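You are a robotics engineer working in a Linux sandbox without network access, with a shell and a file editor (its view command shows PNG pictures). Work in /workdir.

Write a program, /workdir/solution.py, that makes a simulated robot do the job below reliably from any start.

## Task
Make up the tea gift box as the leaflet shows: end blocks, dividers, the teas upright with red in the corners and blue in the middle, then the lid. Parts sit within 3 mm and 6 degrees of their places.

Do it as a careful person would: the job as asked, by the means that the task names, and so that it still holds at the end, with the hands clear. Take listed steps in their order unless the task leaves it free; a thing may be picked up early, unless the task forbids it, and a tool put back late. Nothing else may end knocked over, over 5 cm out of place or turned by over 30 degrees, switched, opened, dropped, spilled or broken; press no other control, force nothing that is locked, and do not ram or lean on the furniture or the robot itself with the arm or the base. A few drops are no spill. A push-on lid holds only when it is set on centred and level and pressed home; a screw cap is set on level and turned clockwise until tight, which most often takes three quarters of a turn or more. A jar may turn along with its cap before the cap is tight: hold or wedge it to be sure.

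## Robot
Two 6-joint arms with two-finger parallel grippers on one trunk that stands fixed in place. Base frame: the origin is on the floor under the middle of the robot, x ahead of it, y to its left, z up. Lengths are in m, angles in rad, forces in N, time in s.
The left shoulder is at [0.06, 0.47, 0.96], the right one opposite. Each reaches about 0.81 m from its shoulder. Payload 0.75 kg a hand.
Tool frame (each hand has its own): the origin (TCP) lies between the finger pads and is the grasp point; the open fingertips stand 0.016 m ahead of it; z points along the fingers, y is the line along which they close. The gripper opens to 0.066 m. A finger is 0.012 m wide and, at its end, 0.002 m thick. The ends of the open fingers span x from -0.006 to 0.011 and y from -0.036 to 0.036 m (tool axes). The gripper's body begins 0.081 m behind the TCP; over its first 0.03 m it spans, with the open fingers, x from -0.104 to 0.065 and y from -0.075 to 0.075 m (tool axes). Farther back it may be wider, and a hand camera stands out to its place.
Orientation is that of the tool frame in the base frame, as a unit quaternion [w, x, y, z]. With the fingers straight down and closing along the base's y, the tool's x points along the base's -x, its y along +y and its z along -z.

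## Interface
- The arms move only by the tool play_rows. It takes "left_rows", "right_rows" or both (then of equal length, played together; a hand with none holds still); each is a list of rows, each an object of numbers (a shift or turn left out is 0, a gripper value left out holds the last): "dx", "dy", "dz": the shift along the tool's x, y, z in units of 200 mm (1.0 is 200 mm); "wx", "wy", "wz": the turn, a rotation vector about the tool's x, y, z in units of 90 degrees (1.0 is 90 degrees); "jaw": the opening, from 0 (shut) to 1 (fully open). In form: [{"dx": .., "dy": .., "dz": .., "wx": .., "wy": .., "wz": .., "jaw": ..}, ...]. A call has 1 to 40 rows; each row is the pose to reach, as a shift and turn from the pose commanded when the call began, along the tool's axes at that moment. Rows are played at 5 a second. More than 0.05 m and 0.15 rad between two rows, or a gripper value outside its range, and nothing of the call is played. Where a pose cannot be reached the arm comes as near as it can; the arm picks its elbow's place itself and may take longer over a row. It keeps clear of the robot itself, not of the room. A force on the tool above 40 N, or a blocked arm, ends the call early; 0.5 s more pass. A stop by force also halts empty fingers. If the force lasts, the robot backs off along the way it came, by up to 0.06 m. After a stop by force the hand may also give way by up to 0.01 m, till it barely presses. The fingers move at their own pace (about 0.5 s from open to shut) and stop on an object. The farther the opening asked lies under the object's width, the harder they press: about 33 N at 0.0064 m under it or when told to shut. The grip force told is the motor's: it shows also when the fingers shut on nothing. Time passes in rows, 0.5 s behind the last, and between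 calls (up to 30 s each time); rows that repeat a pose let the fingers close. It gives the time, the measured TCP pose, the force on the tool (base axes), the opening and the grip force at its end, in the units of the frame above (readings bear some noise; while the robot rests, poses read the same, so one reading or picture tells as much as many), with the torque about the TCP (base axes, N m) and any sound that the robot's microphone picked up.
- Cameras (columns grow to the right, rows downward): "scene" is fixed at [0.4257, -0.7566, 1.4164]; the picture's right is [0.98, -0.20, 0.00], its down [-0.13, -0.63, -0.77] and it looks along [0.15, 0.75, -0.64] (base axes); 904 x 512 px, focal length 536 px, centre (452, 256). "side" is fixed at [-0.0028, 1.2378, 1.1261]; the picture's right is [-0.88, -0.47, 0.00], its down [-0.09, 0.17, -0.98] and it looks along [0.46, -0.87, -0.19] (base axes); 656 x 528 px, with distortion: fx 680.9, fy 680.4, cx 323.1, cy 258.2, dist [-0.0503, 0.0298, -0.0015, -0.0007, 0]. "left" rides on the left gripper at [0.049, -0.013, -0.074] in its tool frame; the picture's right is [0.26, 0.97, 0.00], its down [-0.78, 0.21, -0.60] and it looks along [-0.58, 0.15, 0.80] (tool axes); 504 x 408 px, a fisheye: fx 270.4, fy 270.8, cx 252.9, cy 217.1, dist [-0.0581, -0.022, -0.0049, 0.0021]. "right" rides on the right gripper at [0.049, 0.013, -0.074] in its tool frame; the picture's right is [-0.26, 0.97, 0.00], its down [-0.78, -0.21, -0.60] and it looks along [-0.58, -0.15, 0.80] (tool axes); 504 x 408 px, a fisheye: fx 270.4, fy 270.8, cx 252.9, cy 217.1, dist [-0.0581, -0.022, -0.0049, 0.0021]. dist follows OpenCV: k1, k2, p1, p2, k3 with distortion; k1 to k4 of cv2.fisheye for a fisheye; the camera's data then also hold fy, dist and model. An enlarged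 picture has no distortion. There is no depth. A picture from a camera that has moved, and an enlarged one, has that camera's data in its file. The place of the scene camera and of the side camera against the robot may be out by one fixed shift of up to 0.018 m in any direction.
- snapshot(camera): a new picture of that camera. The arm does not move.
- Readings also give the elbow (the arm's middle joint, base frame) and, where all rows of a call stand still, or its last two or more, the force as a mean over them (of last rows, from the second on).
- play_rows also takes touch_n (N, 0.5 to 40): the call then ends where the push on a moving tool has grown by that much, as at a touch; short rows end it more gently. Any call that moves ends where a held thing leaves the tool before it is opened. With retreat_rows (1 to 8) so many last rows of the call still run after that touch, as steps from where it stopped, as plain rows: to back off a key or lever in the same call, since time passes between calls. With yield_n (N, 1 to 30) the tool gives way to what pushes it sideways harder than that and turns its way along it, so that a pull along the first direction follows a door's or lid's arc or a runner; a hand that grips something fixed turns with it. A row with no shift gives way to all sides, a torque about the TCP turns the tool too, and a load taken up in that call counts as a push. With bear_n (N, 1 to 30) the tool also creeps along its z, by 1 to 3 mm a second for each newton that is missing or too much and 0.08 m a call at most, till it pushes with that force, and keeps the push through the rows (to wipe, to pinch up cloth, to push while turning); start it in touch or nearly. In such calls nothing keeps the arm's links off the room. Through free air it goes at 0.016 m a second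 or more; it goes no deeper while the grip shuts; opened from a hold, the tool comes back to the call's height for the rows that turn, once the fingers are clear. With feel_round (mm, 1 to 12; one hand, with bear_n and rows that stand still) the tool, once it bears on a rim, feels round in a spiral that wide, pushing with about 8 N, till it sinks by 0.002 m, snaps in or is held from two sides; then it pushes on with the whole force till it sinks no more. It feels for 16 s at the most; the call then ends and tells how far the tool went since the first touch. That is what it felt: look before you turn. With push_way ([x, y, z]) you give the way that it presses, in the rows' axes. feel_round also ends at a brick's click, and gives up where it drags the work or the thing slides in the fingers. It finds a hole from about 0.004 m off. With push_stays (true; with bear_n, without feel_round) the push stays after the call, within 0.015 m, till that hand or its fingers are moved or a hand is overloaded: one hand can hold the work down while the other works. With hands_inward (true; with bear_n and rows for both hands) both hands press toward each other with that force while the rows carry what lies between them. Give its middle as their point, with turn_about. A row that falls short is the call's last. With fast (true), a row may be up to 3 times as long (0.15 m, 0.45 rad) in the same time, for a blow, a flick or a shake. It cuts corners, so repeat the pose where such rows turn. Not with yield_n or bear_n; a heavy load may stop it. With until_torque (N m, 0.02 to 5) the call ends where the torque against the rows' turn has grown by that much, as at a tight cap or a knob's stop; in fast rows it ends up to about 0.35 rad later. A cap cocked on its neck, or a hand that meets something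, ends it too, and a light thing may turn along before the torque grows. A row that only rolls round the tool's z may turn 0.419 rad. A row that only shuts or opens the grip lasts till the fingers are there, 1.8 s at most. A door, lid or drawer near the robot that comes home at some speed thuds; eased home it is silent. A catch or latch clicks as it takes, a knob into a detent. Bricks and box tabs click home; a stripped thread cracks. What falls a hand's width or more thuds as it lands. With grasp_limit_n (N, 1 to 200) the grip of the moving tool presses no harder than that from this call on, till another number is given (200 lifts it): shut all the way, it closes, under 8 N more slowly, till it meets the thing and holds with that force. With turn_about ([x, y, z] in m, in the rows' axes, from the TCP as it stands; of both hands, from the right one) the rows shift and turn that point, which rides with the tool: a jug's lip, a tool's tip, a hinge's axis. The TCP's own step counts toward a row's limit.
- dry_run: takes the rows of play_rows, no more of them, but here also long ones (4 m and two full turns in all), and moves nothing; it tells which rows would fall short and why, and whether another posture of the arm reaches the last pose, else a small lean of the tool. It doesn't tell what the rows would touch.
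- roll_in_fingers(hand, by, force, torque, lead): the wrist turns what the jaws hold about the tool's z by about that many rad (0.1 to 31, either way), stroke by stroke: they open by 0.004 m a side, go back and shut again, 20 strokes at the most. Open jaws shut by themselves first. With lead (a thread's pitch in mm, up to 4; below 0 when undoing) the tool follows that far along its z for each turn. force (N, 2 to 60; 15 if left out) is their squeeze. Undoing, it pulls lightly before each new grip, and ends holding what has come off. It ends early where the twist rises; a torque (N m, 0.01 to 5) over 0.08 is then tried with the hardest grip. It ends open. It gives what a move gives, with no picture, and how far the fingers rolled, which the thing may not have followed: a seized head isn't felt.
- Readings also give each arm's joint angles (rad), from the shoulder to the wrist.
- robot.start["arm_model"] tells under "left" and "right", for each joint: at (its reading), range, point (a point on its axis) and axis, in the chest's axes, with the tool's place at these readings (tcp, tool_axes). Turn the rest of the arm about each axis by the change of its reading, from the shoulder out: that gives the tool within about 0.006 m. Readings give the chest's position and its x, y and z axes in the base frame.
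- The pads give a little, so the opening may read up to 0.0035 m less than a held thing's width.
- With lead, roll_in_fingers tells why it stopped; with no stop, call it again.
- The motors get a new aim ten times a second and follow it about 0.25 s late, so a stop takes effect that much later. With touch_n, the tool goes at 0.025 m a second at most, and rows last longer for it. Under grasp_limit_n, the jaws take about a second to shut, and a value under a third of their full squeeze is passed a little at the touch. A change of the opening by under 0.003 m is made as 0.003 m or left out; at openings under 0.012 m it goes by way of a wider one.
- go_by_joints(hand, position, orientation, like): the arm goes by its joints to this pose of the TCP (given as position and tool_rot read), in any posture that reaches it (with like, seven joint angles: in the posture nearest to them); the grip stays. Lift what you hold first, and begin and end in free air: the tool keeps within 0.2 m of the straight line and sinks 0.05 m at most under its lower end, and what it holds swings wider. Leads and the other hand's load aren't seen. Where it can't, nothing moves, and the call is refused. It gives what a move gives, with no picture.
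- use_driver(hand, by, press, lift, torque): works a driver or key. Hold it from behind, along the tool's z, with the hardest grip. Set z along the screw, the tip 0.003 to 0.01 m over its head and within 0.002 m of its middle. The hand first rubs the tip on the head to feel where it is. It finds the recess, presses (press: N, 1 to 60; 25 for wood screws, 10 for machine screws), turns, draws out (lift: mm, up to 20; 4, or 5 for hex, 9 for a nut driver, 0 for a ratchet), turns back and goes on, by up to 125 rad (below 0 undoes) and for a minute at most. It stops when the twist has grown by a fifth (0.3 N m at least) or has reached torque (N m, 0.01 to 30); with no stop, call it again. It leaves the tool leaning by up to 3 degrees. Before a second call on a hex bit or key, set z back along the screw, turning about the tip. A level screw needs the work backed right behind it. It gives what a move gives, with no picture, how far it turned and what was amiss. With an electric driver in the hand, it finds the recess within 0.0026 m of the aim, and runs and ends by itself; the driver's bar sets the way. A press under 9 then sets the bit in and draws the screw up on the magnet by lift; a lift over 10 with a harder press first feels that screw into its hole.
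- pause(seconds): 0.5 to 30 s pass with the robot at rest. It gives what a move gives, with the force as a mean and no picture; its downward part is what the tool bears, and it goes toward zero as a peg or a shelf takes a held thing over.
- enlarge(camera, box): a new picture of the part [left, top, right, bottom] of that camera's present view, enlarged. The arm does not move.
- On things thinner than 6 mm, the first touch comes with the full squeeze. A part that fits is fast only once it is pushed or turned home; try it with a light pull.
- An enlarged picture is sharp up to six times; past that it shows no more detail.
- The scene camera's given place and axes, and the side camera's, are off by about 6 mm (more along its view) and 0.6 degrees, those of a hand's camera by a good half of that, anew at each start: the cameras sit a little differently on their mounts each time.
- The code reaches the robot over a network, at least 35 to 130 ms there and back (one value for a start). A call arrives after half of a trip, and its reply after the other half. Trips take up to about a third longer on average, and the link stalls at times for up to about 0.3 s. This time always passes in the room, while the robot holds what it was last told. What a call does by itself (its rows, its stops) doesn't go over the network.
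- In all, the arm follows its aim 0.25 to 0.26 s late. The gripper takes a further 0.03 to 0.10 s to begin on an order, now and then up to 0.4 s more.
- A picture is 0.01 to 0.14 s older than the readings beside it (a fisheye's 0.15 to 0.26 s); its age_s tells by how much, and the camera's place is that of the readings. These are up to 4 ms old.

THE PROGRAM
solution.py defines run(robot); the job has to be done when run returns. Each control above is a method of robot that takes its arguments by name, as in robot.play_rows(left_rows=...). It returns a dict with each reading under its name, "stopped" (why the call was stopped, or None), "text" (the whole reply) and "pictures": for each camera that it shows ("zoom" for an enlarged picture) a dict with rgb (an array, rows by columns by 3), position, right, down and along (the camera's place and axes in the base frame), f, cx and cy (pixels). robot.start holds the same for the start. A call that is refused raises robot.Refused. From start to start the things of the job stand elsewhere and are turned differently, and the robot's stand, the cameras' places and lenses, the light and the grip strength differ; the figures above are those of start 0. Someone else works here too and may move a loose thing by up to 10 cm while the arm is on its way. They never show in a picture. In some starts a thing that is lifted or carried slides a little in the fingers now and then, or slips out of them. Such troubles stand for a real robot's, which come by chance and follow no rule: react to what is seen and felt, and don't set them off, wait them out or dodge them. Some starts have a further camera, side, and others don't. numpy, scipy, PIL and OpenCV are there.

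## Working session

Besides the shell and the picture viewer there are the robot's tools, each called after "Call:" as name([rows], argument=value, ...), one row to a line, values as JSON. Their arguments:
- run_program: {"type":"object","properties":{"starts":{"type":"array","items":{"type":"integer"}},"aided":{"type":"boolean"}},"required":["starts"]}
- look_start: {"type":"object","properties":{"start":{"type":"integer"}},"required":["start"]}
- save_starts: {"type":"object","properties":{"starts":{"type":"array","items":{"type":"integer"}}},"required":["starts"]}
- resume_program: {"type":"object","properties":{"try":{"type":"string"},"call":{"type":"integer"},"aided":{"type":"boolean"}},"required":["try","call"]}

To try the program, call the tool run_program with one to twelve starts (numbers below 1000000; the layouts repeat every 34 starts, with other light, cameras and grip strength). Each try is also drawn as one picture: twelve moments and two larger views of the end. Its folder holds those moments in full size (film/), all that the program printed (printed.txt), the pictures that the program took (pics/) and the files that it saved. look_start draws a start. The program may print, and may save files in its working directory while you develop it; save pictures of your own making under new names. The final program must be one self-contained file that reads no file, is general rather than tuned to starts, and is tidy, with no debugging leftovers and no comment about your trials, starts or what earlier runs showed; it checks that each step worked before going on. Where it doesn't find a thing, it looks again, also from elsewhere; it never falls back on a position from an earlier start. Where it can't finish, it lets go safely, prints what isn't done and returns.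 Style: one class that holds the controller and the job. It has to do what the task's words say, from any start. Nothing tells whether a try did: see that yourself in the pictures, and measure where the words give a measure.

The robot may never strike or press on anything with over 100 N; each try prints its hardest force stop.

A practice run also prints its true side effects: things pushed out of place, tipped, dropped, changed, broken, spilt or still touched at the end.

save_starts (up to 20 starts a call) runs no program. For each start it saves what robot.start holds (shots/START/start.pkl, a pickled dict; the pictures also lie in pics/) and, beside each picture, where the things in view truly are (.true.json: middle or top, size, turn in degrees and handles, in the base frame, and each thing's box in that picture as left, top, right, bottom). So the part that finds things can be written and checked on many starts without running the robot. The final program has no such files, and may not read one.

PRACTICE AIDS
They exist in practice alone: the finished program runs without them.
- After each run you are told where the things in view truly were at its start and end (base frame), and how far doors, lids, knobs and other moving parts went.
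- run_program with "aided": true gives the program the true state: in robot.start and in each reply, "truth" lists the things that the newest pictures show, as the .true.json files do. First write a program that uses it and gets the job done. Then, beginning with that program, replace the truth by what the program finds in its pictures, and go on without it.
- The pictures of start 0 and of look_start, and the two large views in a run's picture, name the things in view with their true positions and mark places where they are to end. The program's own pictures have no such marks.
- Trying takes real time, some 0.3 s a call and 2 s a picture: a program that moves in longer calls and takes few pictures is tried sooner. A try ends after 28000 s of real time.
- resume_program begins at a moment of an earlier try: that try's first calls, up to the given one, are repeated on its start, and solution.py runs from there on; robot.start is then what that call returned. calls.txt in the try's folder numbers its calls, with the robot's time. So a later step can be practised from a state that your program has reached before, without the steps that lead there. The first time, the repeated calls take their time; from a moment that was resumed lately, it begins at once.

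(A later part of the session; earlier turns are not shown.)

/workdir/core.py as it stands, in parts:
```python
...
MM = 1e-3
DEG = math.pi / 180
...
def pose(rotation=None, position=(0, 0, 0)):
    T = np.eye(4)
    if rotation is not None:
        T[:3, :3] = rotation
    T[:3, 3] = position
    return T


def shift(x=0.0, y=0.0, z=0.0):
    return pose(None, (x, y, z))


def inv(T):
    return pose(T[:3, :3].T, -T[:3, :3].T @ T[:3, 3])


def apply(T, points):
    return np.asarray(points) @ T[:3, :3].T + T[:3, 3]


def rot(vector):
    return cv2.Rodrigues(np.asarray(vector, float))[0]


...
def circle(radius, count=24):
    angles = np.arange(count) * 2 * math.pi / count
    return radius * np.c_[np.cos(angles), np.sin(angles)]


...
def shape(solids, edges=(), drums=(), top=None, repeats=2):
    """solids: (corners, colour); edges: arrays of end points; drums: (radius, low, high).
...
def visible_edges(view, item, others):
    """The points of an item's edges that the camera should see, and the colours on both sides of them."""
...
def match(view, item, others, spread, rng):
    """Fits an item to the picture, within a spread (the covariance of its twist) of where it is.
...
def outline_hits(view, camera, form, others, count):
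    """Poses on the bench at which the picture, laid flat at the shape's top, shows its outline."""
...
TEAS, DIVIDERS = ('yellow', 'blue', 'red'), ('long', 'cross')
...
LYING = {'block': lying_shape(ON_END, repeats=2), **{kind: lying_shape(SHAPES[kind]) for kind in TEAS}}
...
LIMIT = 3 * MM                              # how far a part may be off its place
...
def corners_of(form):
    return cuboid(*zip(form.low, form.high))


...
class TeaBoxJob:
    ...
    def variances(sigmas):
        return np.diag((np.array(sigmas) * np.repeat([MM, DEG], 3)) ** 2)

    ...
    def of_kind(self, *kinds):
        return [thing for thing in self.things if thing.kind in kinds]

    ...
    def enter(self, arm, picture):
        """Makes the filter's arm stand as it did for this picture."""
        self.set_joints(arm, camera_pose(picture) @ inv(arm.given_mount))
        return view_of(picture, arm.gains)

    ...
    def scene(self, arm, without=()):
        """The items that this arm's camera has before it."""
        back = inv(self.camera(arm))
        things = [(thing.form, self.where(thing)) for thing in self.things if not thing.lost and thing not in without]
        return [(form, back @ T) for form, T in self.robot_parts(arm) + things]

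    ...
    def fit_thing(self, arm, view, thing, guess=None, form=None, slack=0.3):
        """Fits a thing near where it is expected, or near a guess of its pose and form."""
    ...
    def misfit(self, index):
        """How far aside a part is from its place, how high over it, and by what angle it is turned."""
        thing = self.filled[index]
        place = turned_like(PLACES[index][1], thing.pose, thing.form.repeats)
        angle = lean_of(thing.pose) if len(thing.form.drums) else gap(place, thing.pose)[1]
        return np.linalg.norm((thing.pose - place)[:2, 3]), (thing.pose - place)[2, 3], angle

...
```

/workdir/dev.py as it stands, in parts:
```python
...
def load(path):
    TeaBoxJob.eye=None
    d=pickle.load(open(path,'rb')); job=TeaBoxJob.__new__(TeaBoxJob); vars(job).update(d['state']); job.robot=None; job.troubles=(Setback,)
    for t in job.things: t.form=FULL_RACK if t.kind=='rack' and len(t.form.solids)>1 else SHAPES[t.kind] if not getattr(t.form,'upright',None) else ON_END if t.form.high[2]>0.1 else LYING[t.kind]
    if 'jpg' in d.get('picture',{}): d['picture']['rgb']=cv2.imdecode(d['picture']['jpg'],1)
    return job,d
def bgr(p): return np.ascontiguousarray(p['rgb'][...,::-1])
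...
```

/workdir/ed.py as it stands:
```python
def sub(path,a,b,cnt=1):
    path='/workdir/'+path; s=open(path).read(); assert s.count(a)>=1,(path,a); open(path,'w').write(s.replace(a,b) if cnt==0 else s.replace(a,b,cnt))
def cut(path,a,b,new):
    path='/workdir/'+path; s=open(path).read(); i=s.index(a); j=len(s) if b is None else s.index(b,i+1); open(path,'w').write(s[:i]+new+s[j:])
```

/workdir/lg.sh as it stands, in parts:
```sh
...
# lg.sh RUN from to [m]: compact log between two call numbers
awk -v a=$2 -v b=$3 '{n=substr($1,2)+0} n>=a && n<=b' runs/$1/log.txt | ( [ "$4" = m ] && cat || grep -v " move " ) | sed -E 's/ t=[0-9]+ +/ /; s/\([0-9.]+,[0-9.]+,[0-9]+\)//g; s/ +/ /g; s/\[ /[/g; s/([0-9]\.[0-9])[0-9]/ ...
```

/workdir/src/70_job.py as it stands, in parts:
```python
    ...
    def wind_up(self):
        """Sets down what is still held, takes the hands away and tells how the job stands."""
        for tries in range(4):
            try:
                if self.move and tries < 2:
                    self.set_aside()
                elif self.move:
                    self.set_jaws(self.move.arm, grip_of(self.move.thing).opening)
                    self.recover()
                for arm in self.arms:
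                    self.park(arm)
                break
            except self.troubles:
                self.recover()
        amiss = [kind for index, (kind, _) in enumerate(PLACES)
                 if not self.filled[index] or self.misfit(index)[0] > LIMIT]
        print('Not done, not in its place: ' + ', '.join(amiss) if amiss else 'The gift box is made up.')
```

```bash
cd /workdir; sed -n '/^def search_edges/,/^def colour_cover/p;/^def outline_hits/,$p' src/30_vision.py; sed -n '/^def lying_shape/,/^def [a-k]/p' src/20_shapes.py | head -30
```

```text
def search_edges(view, samples, rates, rng):
    """The step, in units of its spread, that lays most samples on edges; rates take it to pixels."""
    reach = int(np.clip(2.7 * np.percentile(np.linalg.norm(rates, axis=1), 97), 4, 48))
    offsets, merit = edge_candidates(view, samples, reach)
    apart = (np.arange(-reach - 1, reach + 2, dtype=np.float32) - offsets[..., None]) ** 2
    rows = np.arange(len(rates)) * (2 * reach + 3) + reach + 1
    trials, blur = np.vstack([np.zeros(6), rng.normal(size=(600, 6))]), max(reach / 7, 1.5)
    while True:
        table = (merit[..., None] * np.exp(apart / (-2 * blur ** 2))).max(1)
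        table[:, [0, -1]] = 0
        moved = np.rint(trials @ rates.T).clip(-reach - 1, reach + 1).astype(int)
        score = 120 * table.ravel()[rows + moved].mean(1) - 0.5 * (trials ** 2).sum(1)
        elite = trials[np.argsort(-score)[:40]]
        if blur < 1.1:
            return elite[0]
        local = np.linalg.cholesky(np.linalg.inv(rates.T @ rates / len(rates) * 3 / blur ** 2 + 2 * np.eye(6)))
        a, b, c = elite[rng.integers(40, size=(3, 300))]
        trials = np.vstack([elite, a + (b - c) * rng.uniform(0, 0.7, (300, 1)) + rng.normal(size=(300, 6)) @ local.T])
        blur *= 0.75


def colour_cover(view, item, others, samples):
def outline_hits(view, camera, form, others, count):
    """Poses on the bench at which the picture, laid flat at the shape's top, shows its outline."""
    step = (2.5 if form.radius < 0.1 else 4) * MM
    grid = bench_grid(step, form.top)
    points = apply(inv(camera), grid)
    seen = inside(view, project(view, points), 3) & (points[..., 2] > 0.03)
    if seen.sum() < 100:
        return []
    rows, columns = np.flatnonzero(seen.any(1)), np.flatnonzero(seen.any(0))
    crop = np.s_[rows[0]:rows[-1] + 1, columns[0]:columns[-1] + 1]
    grid, points, seen = grid[crop], points[crop], seen[crop]
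    seen[seen] = cast(others, points[seen] / points[seen][:, 2:])[0] > points[seen][:, 2]
    seen = cv2.erode(seen.astype(np.float32), np.ones((3, 3)))
    pixels = project(view, points)
    levels = lookup(view.levels, pixels)
    gx, gy = (cv2.Sobel(levels, -1, dx, 1 - dx) * seen[..., None] for dx in (0, 1))
    energy, *field = (cv2.GaussianBlur(part.sum(2), (0, 0), 0.9)
                      for part in (gx * gx + gy * gy, gy * gy - gx * gx, -2 * gx * gy))
    field = [part / (energy + 12) for part in field]
    colour = cv2.GaussianBlur(lookup(view.maps[form.colours[0]], pixels) * seen, (0, 0), 1.0)
    outline, tangents, _ = edge_points(form, np.array([0, 0, 1e3]), step / 2)
    level = (np.abs(outline[:, 2] - form.top) < 1e-4) & (np.abs(tangents[:, 2]) < 0.1)
    outline, angles = outline[level], np.arctan2(tangents[level, 1], tangents[level, 0])
    half = int(np.linalg.norm(outline, axis=1).max() / step) + 2
    turns = max(1, round(2 * math.pi / max(form.repeats, 2) / (2.0 * step / form.radius)))
    best, best_yaw = np.zeros(seen.shape, np.float32), np.zeros(seen.shape)
    for yaw in np.arange(turns) * 2 * math.pi / max(form.repeats, 2) / turns:
        def mean_along(image, values):
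            kernel = np.zeros((2 * half + 1,) * 2, np.float32)
            np.add.at(kernel, tuple(np.rint(outline @ rot_z(yaw).T / step + half).astype(int).T[:2]), values)
            return cv2.filter2D(image, -1, kernel / len(outline), borderType=cv2.BORDER_CONSTANT)

        edges = mean_along(field[0], np.cos(2 * (angles + yaw))) + mean_along(field[1], np.sin(2 * (angles + yaw)))
        score = np.maximum(edges, 0) * (0.1 + np.minimum(mean_along(colour, 1.0), 0.5))
        best_yaw[score > best] = yaw
        best = np.maximum(best, score)
    peaks = np.argwhere((best == cv2.dilate(best, np.ones((9, 9)))) & (best > 0.03))
    peaks = peaks[np.argsort(-best[tuple(peaks.T)])[:count]]
    return [flat(*grid[i, j, :2], best_yaw[i, j]) for i, j in peaks]


def lying_shape(form, looks=None, repeats=1):
    """A shape that has fallen over, with its top toward x; it may be known by the looks of a plainer one.

    tipped is the upright shape's pose in its frame. A tube's outline is at half its height.
    """
    looks = looks or form
    tipped = pose(rot_y(math.pi / 2) @ rot_z(math.pi / 2), (-form.middle[2], 0, form.high[1] + form.low[2]))
    solids = [(apply(tipped, corners * MM) / MM, colour) for corners, colour in looks.solids]
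    lying = shape(solids, top=tipped[2, 3] / MM if len(form.drums) else None, repeats=repeats)
    lying.upright, lying.looks, lying.tipped = form, looks, tipped
    return lying


def slab_shape(x=8.0, y=68.5, height=56.0):
    """A block whose grooves may be on either side."""
    corners, edges = extrude(rectangle(x, y), 2, 0, height)
    return shape([(corners, DARK)], [edges])


def lid_shape(x=92.2, y=76.0, height=36.0, knob=12.0, top=58.0):
    """The gold border and ring that are printed on it are thin layers."""
    corners, edges = extrude(rectangle(x, y), 2, 0, height)
    borders, radii = [rectangle(84.3, 68.2), rectangle(83.0, 66.9)], (30.5, 28.4)
    layers = [(extrude(outline, 2, height - 1, height + 0.02 * (k + 1))[0], (YELLOW, GREEN)[k % 2])
              for k, outline in enumerate(borders + [circle(radius) for radius in radii])]
    return shape([(corners, GREEN), (extrude(circle(knob, 16), 2, height, top)[0], WOOD)] + layers,
                 [edges] + [extrude(outline, 2, height, height)[1][:4] for outline in borders],
                 [(radius, height, height) for radius in radii], top=height)
```

```bash
cd /workdir; grep -E "VIEW" runs/050_start182/log.txt | sed -E 's/ t=[0-9]+ +VIEW//; s/ +/ /g; s/\[ /[/g' | awk -F'|' '{print substr($1,1,6), $3, $4, $5, $6}' | cut -c1-150 | sed -n '3,14p'; echo; for r in 185 188; do grep -B7 -m2 "SINK.*BLOCKED" runs/050_start$r/log.txt | grep -E "look|move|SINK" | sed -E 's/ t=[0-9]+ +/ /; s/\([0-9.]+,[0-9.]+,[0-9]+\)//g; s/ +/ /g; s/\[ /[/g; s/([0-9]\.[0-9])[0-9]/\1/g' | cut -c1-160; done
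```

```text
#361 b  lon [-0.5 0.1 0.1 0.4 -0.3 -0.2]   
#425 b  lon [0.1 -0.4 0.4 0.4 -0.2 0.1]   lon [-0.2 -0.5 -0.3 -0.1 1.2 -0. ]  
#491 b  lon [0.6 -0.8 0.7 0.1 0. 0.1]   lon [-0.5 -0.6 0.4 0.2 0.3 0.3]   cro [0.8 -0.4 0.2 0.1 -0. -1.4] 
#554 b  lon [-1.6 -0.2 0.8 -0.1 -0.1 -0.6]   lon [-2. 0.3 0.2 0.1 0.2 -0.3]   cro [0.2 1.1 0. -1.2 -0.5 -0.3]   cro [0. 1.9 1. 0.3 -1.5 0.1]
#647 b  lon [-1.4 0.1 0.7 -0.1 0.2 -0.3]   lon [-1.4 0.2 0.4 -0.1 0.2 -0.4]   cro [0.3 0.9 1. -0.4 -0.6 -0.2]   cro [0.3 1.5 0.9 0.3 -0.7 0.1] 
#706 b  lon [-1.2 0.2 0.7 -0. 0.2 -0.3]   lon [-1.2 0.2 0.5 -0.1 0.3 -0.4]   cro [0.3 0.5 1.1 -0.3 -0.4 -0.1]   cro [0.4 1.1 1.1 0.2 -0.5 0.2] 
#754 b  lon [-1.1 0.3 0.9 0. 0.2 -0.4]   lon [-0.7 0.4 0.7 -0. 0.1 -0.3]   cro [0.3 0.7 1. -0. -0.5 1.3]   cro [0.5 1. 1.2 0.5 -0.4 0.3] 
#804 b  lon [-1.1 0.4 1. 0.2 0.3 -0.3]   lon [0.2 0.2 0.6 -0. 0.1 0.1]   cro [0.3 -0.7 1. 0.2 -0.5 -0.1]   cro [1.1 -0.2 1.1 0.8 -0.3 0.2] 
#878 b  lon [-0.5 0.3 1.1 0.1 0.1 -0.2]   lon [2.6 3. 0.8 -0.2 0.3 -0.8]   cro [0.8 -0.7 1.1 0.1 -0.7 0. ]   cro [1. -0.5 1.1 0.6 -0.2 0.4] 
#931 b  lon [-0.3 0.3 1.1 0. 0.1 -0.2]   lon [2.8 3. 0.8 -0.2 0.3 -0.8]   cro [0.9 -0.9 1.1 0.1 -0.7 0. ]   cro [1. -0.7 1.1 0.7 -0.2 0.4] 
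#993 b  lon [-0.3 0.3 1.1 0. 0.1 -0.2]   lon [2.8 3. 0.8 -0.2 0.3 -0.8]   cro [0.9 -0.9 1.1 0.1 -0.7 0. ]   cro [1. -0.7 1.1 0.6 -0.2 0.4] 
#1046   lon [-0.3 0.3 1.1 0. 0.1 -0.2]   lon [2.8 3. 0.8 -0.2 0.3 -0.8]   cro [0.9 -0.9 1.1 0.1 -0.6 0. ]   cro [1. -0.7 1.1 0.6 -0.2 0.4] 

#549 move r 4 L0 miss [1.1 -0.9 3.5] F [-8.0, -8.8, 7.1] 
#552 look r blu box blo? cro* lon | in hand [0.3 -0.0 1.2 0.4 -3.3 -0.1] seat [-2.4 -0.4 18.4 0.6 2.8 -0.2]
#553 move r 5 L0 miss [2.6 4.7 13.5 ] F [12.6, 15.0, 0.5] 
#556 look r blu box cro lon | in hand [-0.9 -0.0 1.8 0.6 -10.2 -0.4 ] seat [0.4 -0.6 14.6 0.3 5.5 -0.4 ]
#556 SINK blue 5 BLOCKED
#717 look r yel box? cro? lon yel blu | in hand [4.2 -0.0 2.5 -0.1 1.3 -0.5] seat [-1.8 0.9 16.5 0.1 -0.2 0.2]
#718 move r 3 L0 miss [1.4 2.9 5.2] F [-6.3, -10.4, 7.7] 
#721 look r yel box? cro?* lon blu* yel | in hand [4.2 -0.0 2.5 -0.1 1.2 -0.5] seat [1.1 2.7 9.8 0.7 -0.4 0.1]
#722 move r 2 L0 miss [2.0 2.1 4.9] F [-5.8, -13.3, 6.0] 
#725 look r yel box? cro?* lon yel blu* | in hand [4.3 -0.0 2.3 -0.1 1.4 -0.4 ] seat [1.8 1.2 10.1 0.0 -0.5 0.2]
#725 SINK yellow 9 BLOCKED
#1039 move l 5 L0 miss [-0.4 -1.9 4.4] F [-9.8, 11.1, 9.8] 
#1042 look l red box blo* yel | in hand [1.9 -0.0 0.9 -0.2 2.9 0.0] seat [2.3 -3.2 17.4 -0.5 -1.4 -0. ]
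#1043 move l 2 L0 miss [0.8 -1.9 4.5] F [-10.2, 10.8, 7.9] 
#1046 look l red box** blo yel* | in hand [1.7 0.0 1.4 -1.0 2.6 -0.3] seat [1.4 -3.7 18.4 -1.1 -0.0 -0.3 ]
#1046 SINK red 17 BLOCKED
```

```bash
cd /workdir; cat > t_x.py <<'E'
from ed import *
sub('src/70_job.py','''                 if not self.filled[index] or self.misfit(index)[0] > LIMIT]''','''                 if not self.filled[index] or kind not in DIVIDERS and self.misfit(index)[0] > LIMIT]''')
E
PYTHONPATH=. python t_x.py
cat > t_lean.py <<'E'
from dev import *
def leaning(job,arm,view,thing,guess,form):
    camera, others, fits = job.camera(arm), job.scene(arm,[thing]), []
    ray = camera[:3,3]-guess[:3,3]
    for up,roll,pitch in ((35,0,0),(22,0,17),(22,0,-17),(14,30,0),(14,-30,0)):
        T = inv(camera) @ shift(*ray/ray[2]*up*MM) @ guess @ pose(rot((roll*DEG,pitch*DEG,0)))
        for size in (1,0.4):
            fit = match(view,(form,T),others,job.variances(size*np.array((10,10,10,12,8,6))),job.rng)
            if fit is None: break
            T=fit.pose
        if fit is not None: fits.append(fit)
    return fits
run=sys.argv[1]; ims=[]
for n in map(int,sys.argv[2:]):
    job,d=load(f'runs/{run}/st/look{n:04d}.pkl')
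    arm=[a for a in job.arms if a.name==d['arm']][0]
    view=job.enter(arm,d['picture']); th=min(job.of_kind('block'),key=lambda t:np.linalg.norm(t.pose[:2,3]-(.53,-.2)))
    form=LYING['block']; cam=job.camera(arm); t0=time.time(); allf=[]
    for g in outline_hits(view,cam,form,job.scene(arm,job.things),5):
        if np.linalg.norm(g[:2,3]-th.pose[:2,3])>0.2: continue
        f0=job.fit_thing(arm,view,th,g,form)
        fs=leaning(job,arm,view,th,g,form); allf+=fs
        print(n,g[:2,3],'flat',f0 and f'{f0.support:.2f} {f0.cover:.2f}',' | '.join(f'{f.support:.2f} {f.cover:.2f}' for f in fs))
    if allf:
        f=max(allf,key=job.merit); T=cam@f.pose
        print('  best',f'{f.support:.2f} {f.cover:.2f} {f.share:.1f}',apply(T,form.middle)/MM,T[2,:2],apply(T,corners_of(form))[:,2].min()/MM,f'{time.time()-t0:.1f}s')
        im=bgr(d['picture'])
        for p in visible_edges(view,(form,f.pose),job.scene(arm,[th])).pixel: cv2.circle(im,(int(p[0]*16),int(p[1]*16)),10,(0,0,255),-1,cv2.LINE_AA,4)
        ims.append(im)
cv2.imwrite('v/one.png',np.hstack([cv2.resize(i,None,fx=420/i.shape[0],fy=420/i.shape[0]) for i in ims]))
E
ls runs/050_start180/st | sed -n '14,60p' | tr '\n' ' '; python t_lean.py 050_start180 79 96 99 102 105
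```

```text
look0043.pkl look0044.pkl look0047.pkl look0048.pkl look0051.pkl look0052.pkl look0059.pkl look0060.pkl look0063.pkl look0066.pkl look0071.pkl look0079.pkl look0083.pkl look0086.pkl look0089.pkl look0092.pkl look0096.pkl look0099.pkl look0102.pkl look0105.pkl look0108.pkl look0112.pkl look0115.pkl look0118.pkl look0121.pkl look0125.pkl look0128.pkl look0131.pkl look0134.pkl look0137.pkl look0141.pkl look0144.pkl look0147.pkl look0150.pkl look0154.pkl look0157.pkl look0160.pkl look0163.pkl look0166.pkl look0170.pkl look0171.pkl look0174.pkl look0175.pkl look0178.pkl look0179.pkl look0182.pkl look0186.pkl 79 [ 0.55 -0.18] flat 0.58 0.97 1.00 0.97 | 1.00 0.96 | 1.00 0.97 | 1.00 0.97 | 0.99 0.95
79 [ 0.54 -0.2 ] flat 0.62 0.97 1.00 0.97 | 1.00 0.97 | 0.99 0.97 | 0.99 0.98 | 0.99 0.95
79 [ 0.61 -0.18] flat 0.34 0.44 0.48 0.62 | 0.52 0.47 | 0.43 0.54 | 0.36 0.51 | 0.44 0.57
79 [ 0.6  -0.19] flat 0.33 0.47 0.48 0.62 | 0.52 0.47 | 0.38 0.60 | 0.36 0.54 | 0.46 0.63
79 [ 0.55 -0.12] flat 0.34 0.45 0.40 0.38 | 0.48 0.38 | 0.43 0.41 | 0.51 0.44 | 0.37 0.40
  best 0.99 0.98 7.0 [ 534.28 -201.73   41.22] [ 0.31 -0.1 ] 9.472116008615826 1.3s
96 [ 0.62 -0.12] flat 0.68 0.20 0.50 0.22 | 0.47 0.20 | 0.56 0.16 | 0.78 0.27 | 0.51 0.20
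96 [ 0.55 -0.12] flat 0.09 0.32 0.62 0.37 | 0.40 0.37 | 0.57 0.38 | 0.15 0.54 | 0.41 0.49
  best 0.78 0.27 5.6 [622.48 -74.87  27.5 ] [-0.01  0.61] 3.649039518456607 1.0s
99 [ 0.55 -0.21] flat 0.59 0.98 0.99 0.95 | 0.59 0.88 | 0.99 0.95 | 0.99 0.96 | 1.00 0.95
99 [ 0.55 -0.12] flat 0.40 0.50 0.59 0.37 | 0.50 0.51 | 0.34 0.34 | 0.33 0.49 | 0.51 0.35
99 [ 0.6  -0.18] flat 0.43 0.65 0.42 0.71 | 0.69 0.97 | 0.46 0.72 | 0.47 0.71 | 0.39 0.72
99 [ 0.64 -0.07] flat 0.40 0.27 0.61 0.15 | 0.68 0.26 | 0.53 0.19 | 0.74 0.29 | 0.50 0.16
99 [ 0.61 -0.09] flat 0.69 0.19 0.51 0.22 | 0.52 0.21 | 0.51 0.22 | 0.84 0.27 | 0.41 0.21
  best 0.99 0.95 7.2 [ 535.87 -204.32   40.61] [ 0.39 -0.27] -0.7728316377798791 1.3s
102 [ 0.55 -0.19] flat 0.64 0.98 1.00 0.99 | 1.00 0.98 | 1.00 0.98 | 0.98 0.98 | 1.00 0.98
102 [ 0.61 -0.18] flat 0.41 0.54 0.41 0.63 | 0.46 0.56 | 0.47 0.58 | 0.52 0.60 | 0.43 0.60
102 [ 0.64 -0.16] flat 0.19 0.47 0.52 0.50 | 0.54 0.50 | 0.41 0.57 | 0.25 0.10 | 0.46 0.43
102 [ 0.61 -0.1 ] flat 0.67 0.16 0.51 0.18 | 0.39 0.18 | 0.50 0.18 | 0.87 0.35 | 0.47 0.18
  best 0.98 0.98 3.3 [ 537.49 -202.04   36.73] [ 0.41 -0.08] -1.0867312196369272 1.1s
```

View /workdir/v/one.png

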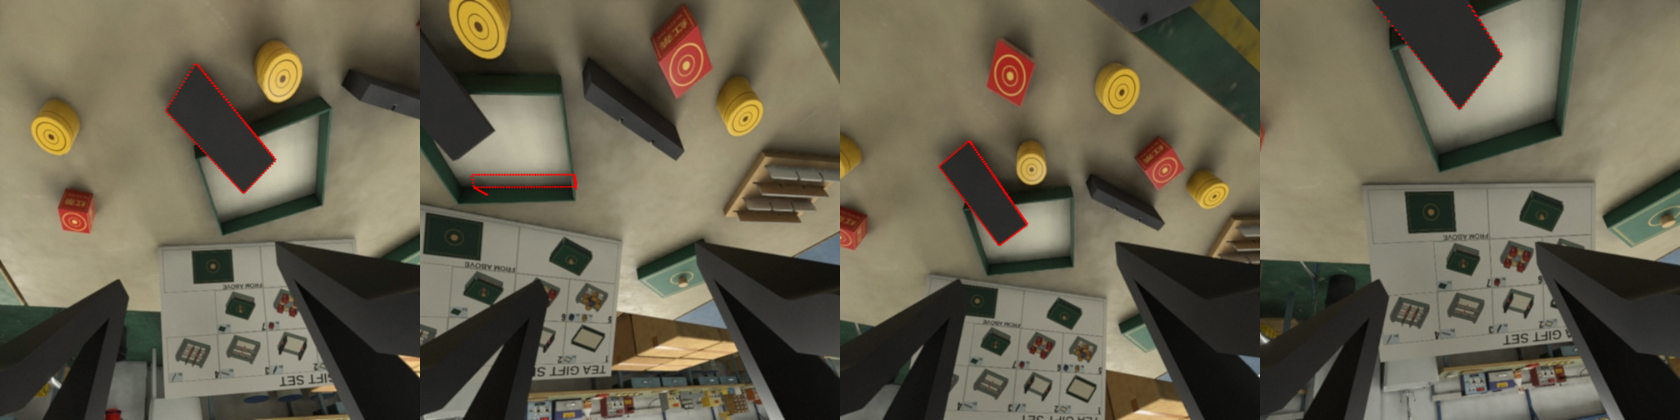

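```bash
cd /workdir; ls; wc -l src/*.py; cat cfg.json; cat build.py
```

```text
build.py
cfg.json
core.py
dev.py
ed.py
lg.sh
mont.py
old
ov.sh
pics
plot.py
runs
shots
solution.py
src
start0
t_a.py
t_b.py
t_bf.py
t_bias.py
t_bias2.py
t_big.py
t_blk.py
t_bud.py
t_c.py
t_calib.py
t_cam.py
t_cam2.py
t_cm.py
t_cmp.py
t_cmp2.py
t_cov.py
t_cover.py
t_det.py
t_dq.py
t_drag.py
t_drop.py
t_drop2.py
t_drop3.py
t_e.py
t_end.py
t_far.py
t_fin.py
t_fing.py
t_fing2.py
t_fing3.py
t_first.py
t_fit.py
t_fr.py
t_g.py
t_grid.py
t_h.py
t_h2.py
t_info.py
t_jaw.py
t_k.py
t_kick.py
t_l.py
t_l2.py
t_lay.py
t_lay2.py
t_lean.py
t_lidleaf.py
t_lids.py
t_lie.py
t_mont.py
t_one.py
t_op.py
t_ov.py
t_piv.py
t_piv2.py
t_plan.py
t_plan2.py
t_raw.py
t_reach.py
t_rect.py
t_right.py
t_s.py
t_scan.py
t_scan2.py
t_seq.py
t_settle.py
t_sh.py
t_tea.py
t_tip.py
t_true.py
t_unused.py
t_views.py
t_w.py
t_x.py
tail.py
tail_dev.py
tail_exp.py
tail_survey.py
tail_trim.py
true039.txt
true040.txt
true041.txt
true042.txt
true047.txt
true050.txt
v
    97 src/10_geom.py
    62 src/15_arm.py
   173 src/20_shapes.py
   294 src/30_vision.py
   181 src/35_grasps.py
   136 src/40_model.py
   303 src/45_look.py
   166 src/50_move.py
   198 src/55_plan.py
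   410 src/60_handle.py
   140 src/70_job.py
     4 src/80_run.py
  2164 total
{}
import glob,sys
src=''.join(open(f).read() for f in sorted(glob.glob('/workdir/src/*.py')))
open('/workdir/core.py','w').write(src)
tail=''.join(open(f'/workdir/{f}').read() for f in sys.argv[1:])
open('/workdir/solution.py','w').write(src+tail.replace('@CFG@',open('/workdir/cfg.json').read().strip()))
```

```bash
cd /workdir; cat src/45_look.py
```

```text
    # ------------------------------------------------------------ looking

    def settle(self):
        """A picture is a little older than its readings, so the arms have to be at rest for it."""
        self.take_reply(self.robot.pause(seconds=0.5))

    def photograph(self, arm):
        tall = self.move and self.move.thing.kind in DIVIDERS
        return self.robot.enlarge(camera=arm.name, box=TALL_PICTURE if tall else PICTURE)['pictures']['zoom']

    def enter(self, arm, picture):
        """Makes the filter's arm stand as it did for this picture."""
        self.set_joints(arm, camera_pose(picture) @ inv(arm.given_mount))
        return view_of(picture, arm.gains)

    def overview(self, point, radius):
        """The scene camera's view of a ball round a point.

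        Its pose is let drift, so that it tells little more than how things stand to each other.
        """
        eye, whole = self.eye, self.robot.start['pictures']['scene']
        x, y, z = apply(inv(self.camera(eye)), point)
        size, half = np.array(whole['rgb'].shape[1::-1]), radius / z * whole['f']
        middle = np.clip(np.array([x, y]) / z * whole['f'] + (whole['cx'], whole['cy']), half, size - half)
        box = np.clip([middle - half, middle + half], 0, size).round().astype(int)
        picture = self.robot.enlarge(camera='scene', box=box.ravel().tolist())['pictures']['zoom']
        if eye.gains is None:
            eye.gains = white_balance([picture])
        self.cov[eye.hand.at, eye.hand.at] += self.variances((1, 1, 2, 0.05, 0.05, 0.15))
        return view_of(picture, eye.gains)

    def camera(self, arm):
        return self.where(arm.hand) @ arm.mount

    def calibrate_camera(self, arm, pictures):
        """Measures the camera's colour cast, and its place on the hand from the open fingers."""
        gains = white_balance(pictures)
        view = view_of(dict(pictures[0], rgb=np.median([picture['rgb'] for picture in pictures], 0)), gains)
        fingers = (fingers_shape(arm.opening, DARK), inv(arm.given_mount) @ PINCH)
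        carry = adjoint(inv(fingers[1]))
        spread = carry @ self.variances((5, 5, 5, 0.25, 0.25, 0.25)) @ carry.T
        fit = max((match(view, fingers, [], spread, self.rng) for _ in range(4)), key=lambda fit: fit.support)
        if fit.support < 0.8 - 0.1 * self.setbacks:
            raise Setback(f'the {arm.name} camera does not make out its fingers')
        arm.gains, arm.mount = gains, PINCH @ inv(fit.pose)

    def robot_parts(self, arm):
        """The shapes and poses of the parts of the robot that this arm's camera, or the scene camera, may see."""
        if arm is not self.eye:
            return [(fingers_shape(arm.opening), self.where(arm.hand) @ PINCH)]
        parts = []
        for arm in self.arms:
            waist, shoulder, elbow = (arm.q + arm.offsets)[:3]
            upper = self.where(arm.base) @ pose(rot_z(waist) @ rot_y(shoulder + BEND))
            parts += self.robot_parts(arm) + [(GRIPPER, self.where(arm.hand)), (LINK, upper),
                                              (LINK, upper @ pose(rot_y(elbow - BEND), (0, 0, UPPER_ARM)))]
        return parts

    def scene(self, arm, without=()):
        """The items that this arm's camera has before it."""
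        back = inv(self.camera(arm))
        things = [(thing.form, self.where(thing)) for thing in self.things if not thing.lost and thing not in without]
        return [(form, back @ T) for form, T in self.robot_parts(arm) + things]

    def freedom(self, thing, share):
        """The covariance of the twist by which a thing may have shifted unnoticed; share is how disturbed it is.

        A held part pivots in the fingers long before it shifts in any other way.
        """
        if thing.parent is None:
            return share ** 2 * self.variances((3, 3, 0, 0, 0, 3))
        if thing.parent in self.things:
            tips = LEANING * 6 * DEG * (thing.kind == 'block' and not all(self.filled[:4]))
            return share ** 2 * (self.variances((1.0, 1.0, 0.3, 0.3, 0.3, 0.8)) + np.outer(tips, tips))
        carry, rare = adjoint(inv(thing.pose) @ PINCH), min(share, 1.0)
        sigmas = (2, 0.3 * rare, 2.5 * rare, 1.2 * rare, 5, 2 if len(thing.form.drums) else 0.5 * rare)
        return share ** 2 * carry @ self.variances(sigmas) @ carry.T

    def loosen(self, thing, share):
        self.cov[thing.at, thing.at] += self.freedom(thing, share)

    def fit_thing(self, arm, view, thing, guess=None, form=None, slack=0.3):
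        """Fits a thing near where it is expected, or near a guess of its pose and form."""
        T, rates = self.relative(thing, arm.hand)
        spread = rates @ self.cov @ rates.T + self.freedom(thing, slack) + self.variances([0.05] * 6)
        if guess is not None:
            T, rows = inv(self.where(arm.hand)) @ guess, [0, 1, 5]
            spread += self.variances((30, 30, 0, 0, 0, 30))
            seen = spread[np.ix_(rows, rows)] + self.variances((5, 5, 0, 0, 0, 6))[np.ix_(rows, rows)]
            spread -= spread[:, rows] @ np.linalg.solve(seen, spread[rows])
        others = self.scene(arm, [thing] + [other for other in self.things if other.parent is thing])
        others += [(other.form, inv(arm.mount) @ T @ other.pose) for other in self.things
                   if other.parent is thing and not other.lost]
        return match(view, (form or thing.form, inv(arm.mount) @ T), others, spread, self.rng)

    @staticmethod
    def convincing(thing, fit, least):
        """Enough of the edges and of the colour have to be borne out; with nearly all edges, less colour will do.

        Of a tea in the box little more than its top shows, whose sheen takes the colour away.
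        """
        printed, tea = thing.kind in ('rack', 'leaflet') + DIVIDERS, thing.kind in TEAS
        colour = 0.15 * tea if fit.support > 0.9 and fit.share > (1.5 if tea and thing.parent else 3.5) else 0.42
        return fit.support > least - 0.12 * printed and fit.cover >= colour

    def check(self, arm, view, thing):
        """Follows a thing in a picture: True if it is there, False if not, None if that can't be told.

        The scene camera is only an aid and has to be surer, the more so while its own place is vague.
        """
        if thing.kind in DIVIDERS and all(self.filled[HIDING]):
            return None
        best = None
        for slack in (0.3, 1.2) + (2.5,) * (thing not in self.filled):
            fit = self.fit_thing(arm, view, thing, slack=slack)
            if fit is None or fit.share < (0.55 if slack < 1 and thing in self.filled else 1.0):
                break
            if best is None or fit.support > best.support + 0.06:
                best, needed = fit, slack
            if self.convincing(thing, best, 0.82):
                break
        if best is None:
            return None
        if not self.convincing(thing, best, 0.82 if arm is self.eye else 0.7 if needed < 1 else 0.76):
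            return False if best.share > 3 and best.support < (0.75 if best.cover < 0.35 else 0.55) else None
        if np.diag(self.cov)[arm.hand.at][:3].sum() > (12 * MM) ** 2 and (best.share < 4 or best.support < 0.88):
            return None
        for count in range(6):
            if self.surprise(arm, thing, best) < 25:
                self.loosen(thing, 0.02)
                self.fuse(arm, thing, best)
                thing.lost = False
                return True
            self.loosen(thing, max(needed, bool(self.move) and thing is self.move.thing) * 1.5 ** count)
            if count > 2 and best.support > 0.9:
                self.cov[arm.hand.at, arm.hand.at] += self.variances((2, 2, 2, 0.6, 0.6, 0.6))
        return None

    def follow(self, arm, view, focus=(), extra=3, sure=()):
        """Checks the things of the focus and the nearest others in view; gives those that were seen.

        One that is missing from the bench is sought nearby, unless it is sure to be there.
        """
        back, seen = inv(self.camera(arm)), []
        middles = [(apply(back @ self.where(thing), thing.form.middle), thing) for thing in self.things
                   if not thing.lost and thing not in focus and thing.kind != 'leaflet']
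        near = [(np.linalg.norm(at) / math.sqrt(thing.form.radius), thing) for at, thing in middles
                if at[2] > 0.03 and inside(view, project(view, at), -view.f * thing.form.radius / at[2] / 2)]
        for thing in list(focus) + [thing for _, thing in sorted(near, key=lambda pair: pair[0])]:
            if len(seen) >= len(focus) + extra:
                break
            found = self.check(arm, view, thing)
            if found:
                seen.append(thing)
            elif found is False and thing.parent is None and thing not in sure:
                if self.detect(arm, view, thing, within=0.16):
                    seen.append(thing)
                elif thing is not self.box and np.linalg.norm(apply(back, thing.pose[:3, 3])) < 0.32:
                    thing.lost = True
        return seen

    def look(self, arm, *focus, extra=2):
        """Looks with a hand's camera, and at the box with the scene camera too; gives what was seen."""
        seen = []
        self.settle()
        if self.box in focus:
            view = self.overview(apply(self.box.pose, (0, 0, 45 * MM)), 0.12)
            order = sorted(focus, key=lambda thing: (thing is not self.box, thing.parent is not self.box))
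            seen = [thing for thing in order if self.check(self.eye, view, thing)]
        return seen + self.follow(arm, self.enter(arm, self.photograph(arm)), focus, extra, seen)

    def detections(self, arm, view, thing, within=math.inf):
        """Fits of a thing wherever its outline shows on the bench and nothing else is known to be."""
        def taken(T):
            return any(flat_distance(other.form, other.pose, T[None, :3, 3]) < 2 * MM
                       for other in self.on_bench() if other is not thing)

        fits, was, camera, hiding = [], self.where(thing), self.camera(arm), self.scene(arm, self.things)
        forms = [SHAPES[thing.kind], LYING[thing.kind]] if self.may_lie(thing) else [thing.form]
        forms += [ON_END] * (thing.form is ON_END)
        count = 3 + COUNTS[thing.kind]
        for form, guess in [(form, hit) for form in forms for hit in outline_hits(view, camera, form, hiding, count)]:
            guess = turned_like(guess, was, max(form.repeats, 2))
            if np.linalg.norm(guess[:2, 3] - was[:2, 3]) > within or taken(guess):
                continue
            if thing.kind == 'leaflet' and abs(yaw_of(guess)) > 25 * DEG:
                continue
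            fit = self.fit_thing(arm, view, thing, guess, form)
            if fit is not None and fit.share > (3 if thing.kind == 'leaflet' else 4) and not taken(camera @ fit.pose):
                if fit.cover > 0.55 or thing.kind == 'block' and fit.support > 0.93 and fit.share > 8:
                    fits.append(fit)
        return [fit for fit in fits if self.convincing(thing, fit, 0.88 - 0.03 * (thing.kind in ('rack', 'leaflet')))]

    def may_lie(self, thing):
        """Once the work has begun, a tea or a block may have fallen over."""
        return thing.kind in LYING and self.bench is not None

    @staticmethod
    def merit(fit):
        return fit.support * min(fit.share, 8) ** 0.2

    def adopt(self, arm, thing, fit):
        """Takes a thing to be where a fit has it."""
        T = self.camera(arm) @ fit.pose
        if thing.lost or fit.form is not thing.form or self.surprise(arm, thing, fit) > 25:
            self.put(thing, None, flat(T[0, 3], T[1, 3], yaw_of(T)), (60, 60, 0, 0, 0, 20))
            thing.sides_known = not (thing.kind == 'block' or thing.form is FULL_RACK or self.may_lie(thing))
        thing.form, thing.lost = fit.form, False
        self.fuse(arm, thing, fit)

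    def detect(self, arm, view, thing, within=math.inf):
        fits = self.detections(arm, view, thing, within)
        if fits:
            self.adopt(arm, thing, max(fits, key=self.merit))
        return bool(fits)

    def aim_at(self, arm, point, distance, roll=0.0, least_tilt=0):
        """The most upright tool pose in reach that has a point well in the camera's view."""
        apart = np.array(point[:2]) - self.where(arm.base)[:2, 3]
        yaw = math.atan2(apart[1], apart[0])
        tools = np.array([shift(*point[:2], 0.03) @ pointing(yaw, tilt * DEG) @ flat(0, 0, roll, -distance)
                          for tilt in range(least_tilt, 61, 4)])
        return tools[np.argmin(self.strain(arm, tools) + np.arange(len(tools)) * 0.3)]

    def scan(self, arm, shots):
        """Looks for lost things in pictures.

        The box comes first, as it shows the arm's errors best, and the leaflet before the teas that it depicts.
        """
        for picture in shots:
            if self.detect(arm, self.enter(arm, picture), self.box):
                break
        for picture in shots:
            view = self.enter(arm, picture)
            self.follow(arm, view, extra=20)
            for kind in ('box', 'lid', 'block') + (() if self.leaflet.lost else TEAS):
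                for thing in self.of_kind(kind):
                    if thing.lost and not self.detect(arm, view, thing):
                        break
        for thing in self.of_kind('rack', 'leaflet'):
            found = [(fit, picture) for picture in shots if thing.lost
                     for fit in self.detections(arm, self.enter(arm, picture), thing)]
            if found:
                fit, picture = max(found, key=lambda pair: self.merit(pair[0]))
                self.enter(arm, picture)
                self.adopt(arm, thing, fit)
        self.take_reply(self.reply)

    def survey(self, arm, aims):
        """Takes pictures of these points of the bench and looks for lost things in them."""
        shots = []
        self.make_room(arm)
        for x, y in aims:
            self.travel(arm, self.aim_at(arm, (x, y), 0.33 + 0.4 * max(x - 0.65, 0)))
            self.settle()
            shots.append(self.photograph(arm))
        self.park(arm)
        if arm.gains is None:
            self.calibrate_camera(arm, shots)
        for _ in range(3):
            lost = sum(thing.lost for thing in self.things)
            self.scan(arm, shots)
            if sum(thing.lost for thing in self.things) in (0, lost):
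                break

    def inspect(self, thing):
        """Looks closely at a block, the rack or a tea that may have fallen, to learn which way round it is."""
        for roll in (0.0, 0.7, -0.7):
            ways = [(arm, self.aim_at(arm, thing.pose[:2, 3], distance, roll)) for arm in self.free_arms()
                    for distance in (0.11 + thing.form.radius * 0.4, 0.2)]
            arm, tool = min(ways, key=lambda way: self.strain(*way) + 20 * gap(way[1], thing.pose)[0])
            self.hover(arm, tool, JAW_SPAN, apply(tool, hand_points(JAW_SPAN))[:, 2].min() - CLEAR)
            self.settle()
            view = self.enter(arm, self.photograph(arm))
            if self.may_lie(thing):
                self.detect(arm, view, thing, within=0.05)
            if thing not in self.follow(arm, view, [thing]):
                continue
            evidence = self.side_evidence(arm, view, thing)
            if abs(evidence) > 1:
                self.turn_frame(thing, flat(0, 0, math.pi * (evidence < 0)))
                thing.sides_known = True
                return
        thing.lost = True
        raise Setback(f'it is not seen which way round the {thing.kind} stands')

    def side_evidence(self, arm, view, thing):
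        """Over 1 if a block's grooves, the rack's long dividers or a tea's top are where they are taken to be."""
        if (thing.kind in TEAS) != bool(thing.form.upright):
            return math.inf
        (spots, step), marks = MARKS[thing.kind], []
        for turn in (0, math.pi):
            T = inv(self.camera(arm)) @ thing.pose @ flat(0, 0, turn)
            notch, *rim = (lookup(view.levels, project(view, apply(T, (spots + np.multiply(k, step)) * MM)))
                           for k in (0, -1, 1))
            marks.append(np.abs(notch - np.mean(rim, 0)).mean() + 0.1)
        return math.log(marks[0] / marks[1], 1.7)

    def split_rack(self):
        """From here on the dividers are things of their own."""
        self.rack.form = SHAPES['rack']
        for kind, at in RACK_PLACES:
            self.add_thing(kind, self.rack, shift(*at), (2, 0.4, 0.5, 1.5, 0.3, 0.4))
```

```bash
cd /workdir; cat t_lean.py
```

```text
from dev import *
def leaning(job,arm,view,thing,guess,form):
    camera, others, fits = job.camera(arm), job.scene(arm,[thing]), []
    ray = camera[:3,3]-guess[:3,3]
    for up,roll,pitch in ((35,0,0),(22,0,17),(22,0,-17),(14,30,0),(14,-30,0)):
        T = inv(camera) @ shift(*ray/ray[2]*up*MM) @ guess @ pose(rot((roll*DEG,pitch*DEG,0)))
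        for size in (1,0.4):
            fit = match(view,(form,T),others,job.variances(size*np.array((10,10,10,12,8,6))),job.rng)
            if fit is None: break
            T=fit.pose
        if fit is not None: fits.append(fit)
    return fits
run=sys.argv[1]; ims=[]
for n in map(int,sys.argv[2:]):
    job,d=load(f'runs/{run}/st/look{n:04d}.pkl')
    arm=[a for a in job.arms if a.name==d['arm']][0]
    view=job.enter(arm,d['picture']); th=min(job.of_kind('block'),key=lambda t:np.linalg.norm(t.pose[:2,3]-(.53,-.2)))
    form=LYING['block']; cam=job.camera(arm); t0=time.time(); allf=[]
    for g in outline_hits(view,cam,form,job.scene(arm,job.things),5):
        if np.linalg.norm(g[:2,3]-th.pose[:2,3])>0.2: continue
        f0=job.fit_thing(arm,view,th,g,form)
        fs=leaning(job,arm,view,th,g,form); allf+=fs
        print(n,g[:2,3],'flat',f0 and f'{f0.support:.2f} {f0.cover:.2f}',' | '.join(f'{f.support:.2f} {f.cover:.2f}' for f in fs))
    if allf:
        f=max(allf,key=job.merit); T=cam@f.pose
        print('  best',f'{f.support:.2f} {f.cover:.2f} {f.share:.1f}',apply(T,form.middle)/MM,T[2,:2],apply(T,corners_of(form))[:,2].min()/MM,f'{time.time()-t0:.1f}s')
        im=bgr(d['picture'])
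        for p in visible_edges(view,(form,f.pose),job.scene(arm,[th])).pixel: cv2.circle(im,(int(p[0]*16),int(p[1]*16)),10,(0,0,255),-1,cv2.LINE_AA,4)
        ims.append(im)
cv2.imwrite('v/one.png',np.hstack([cv2.resize(i,None,fx=420/i.shape[0],fy=420/i.shape[0]) for i in ims]))
```

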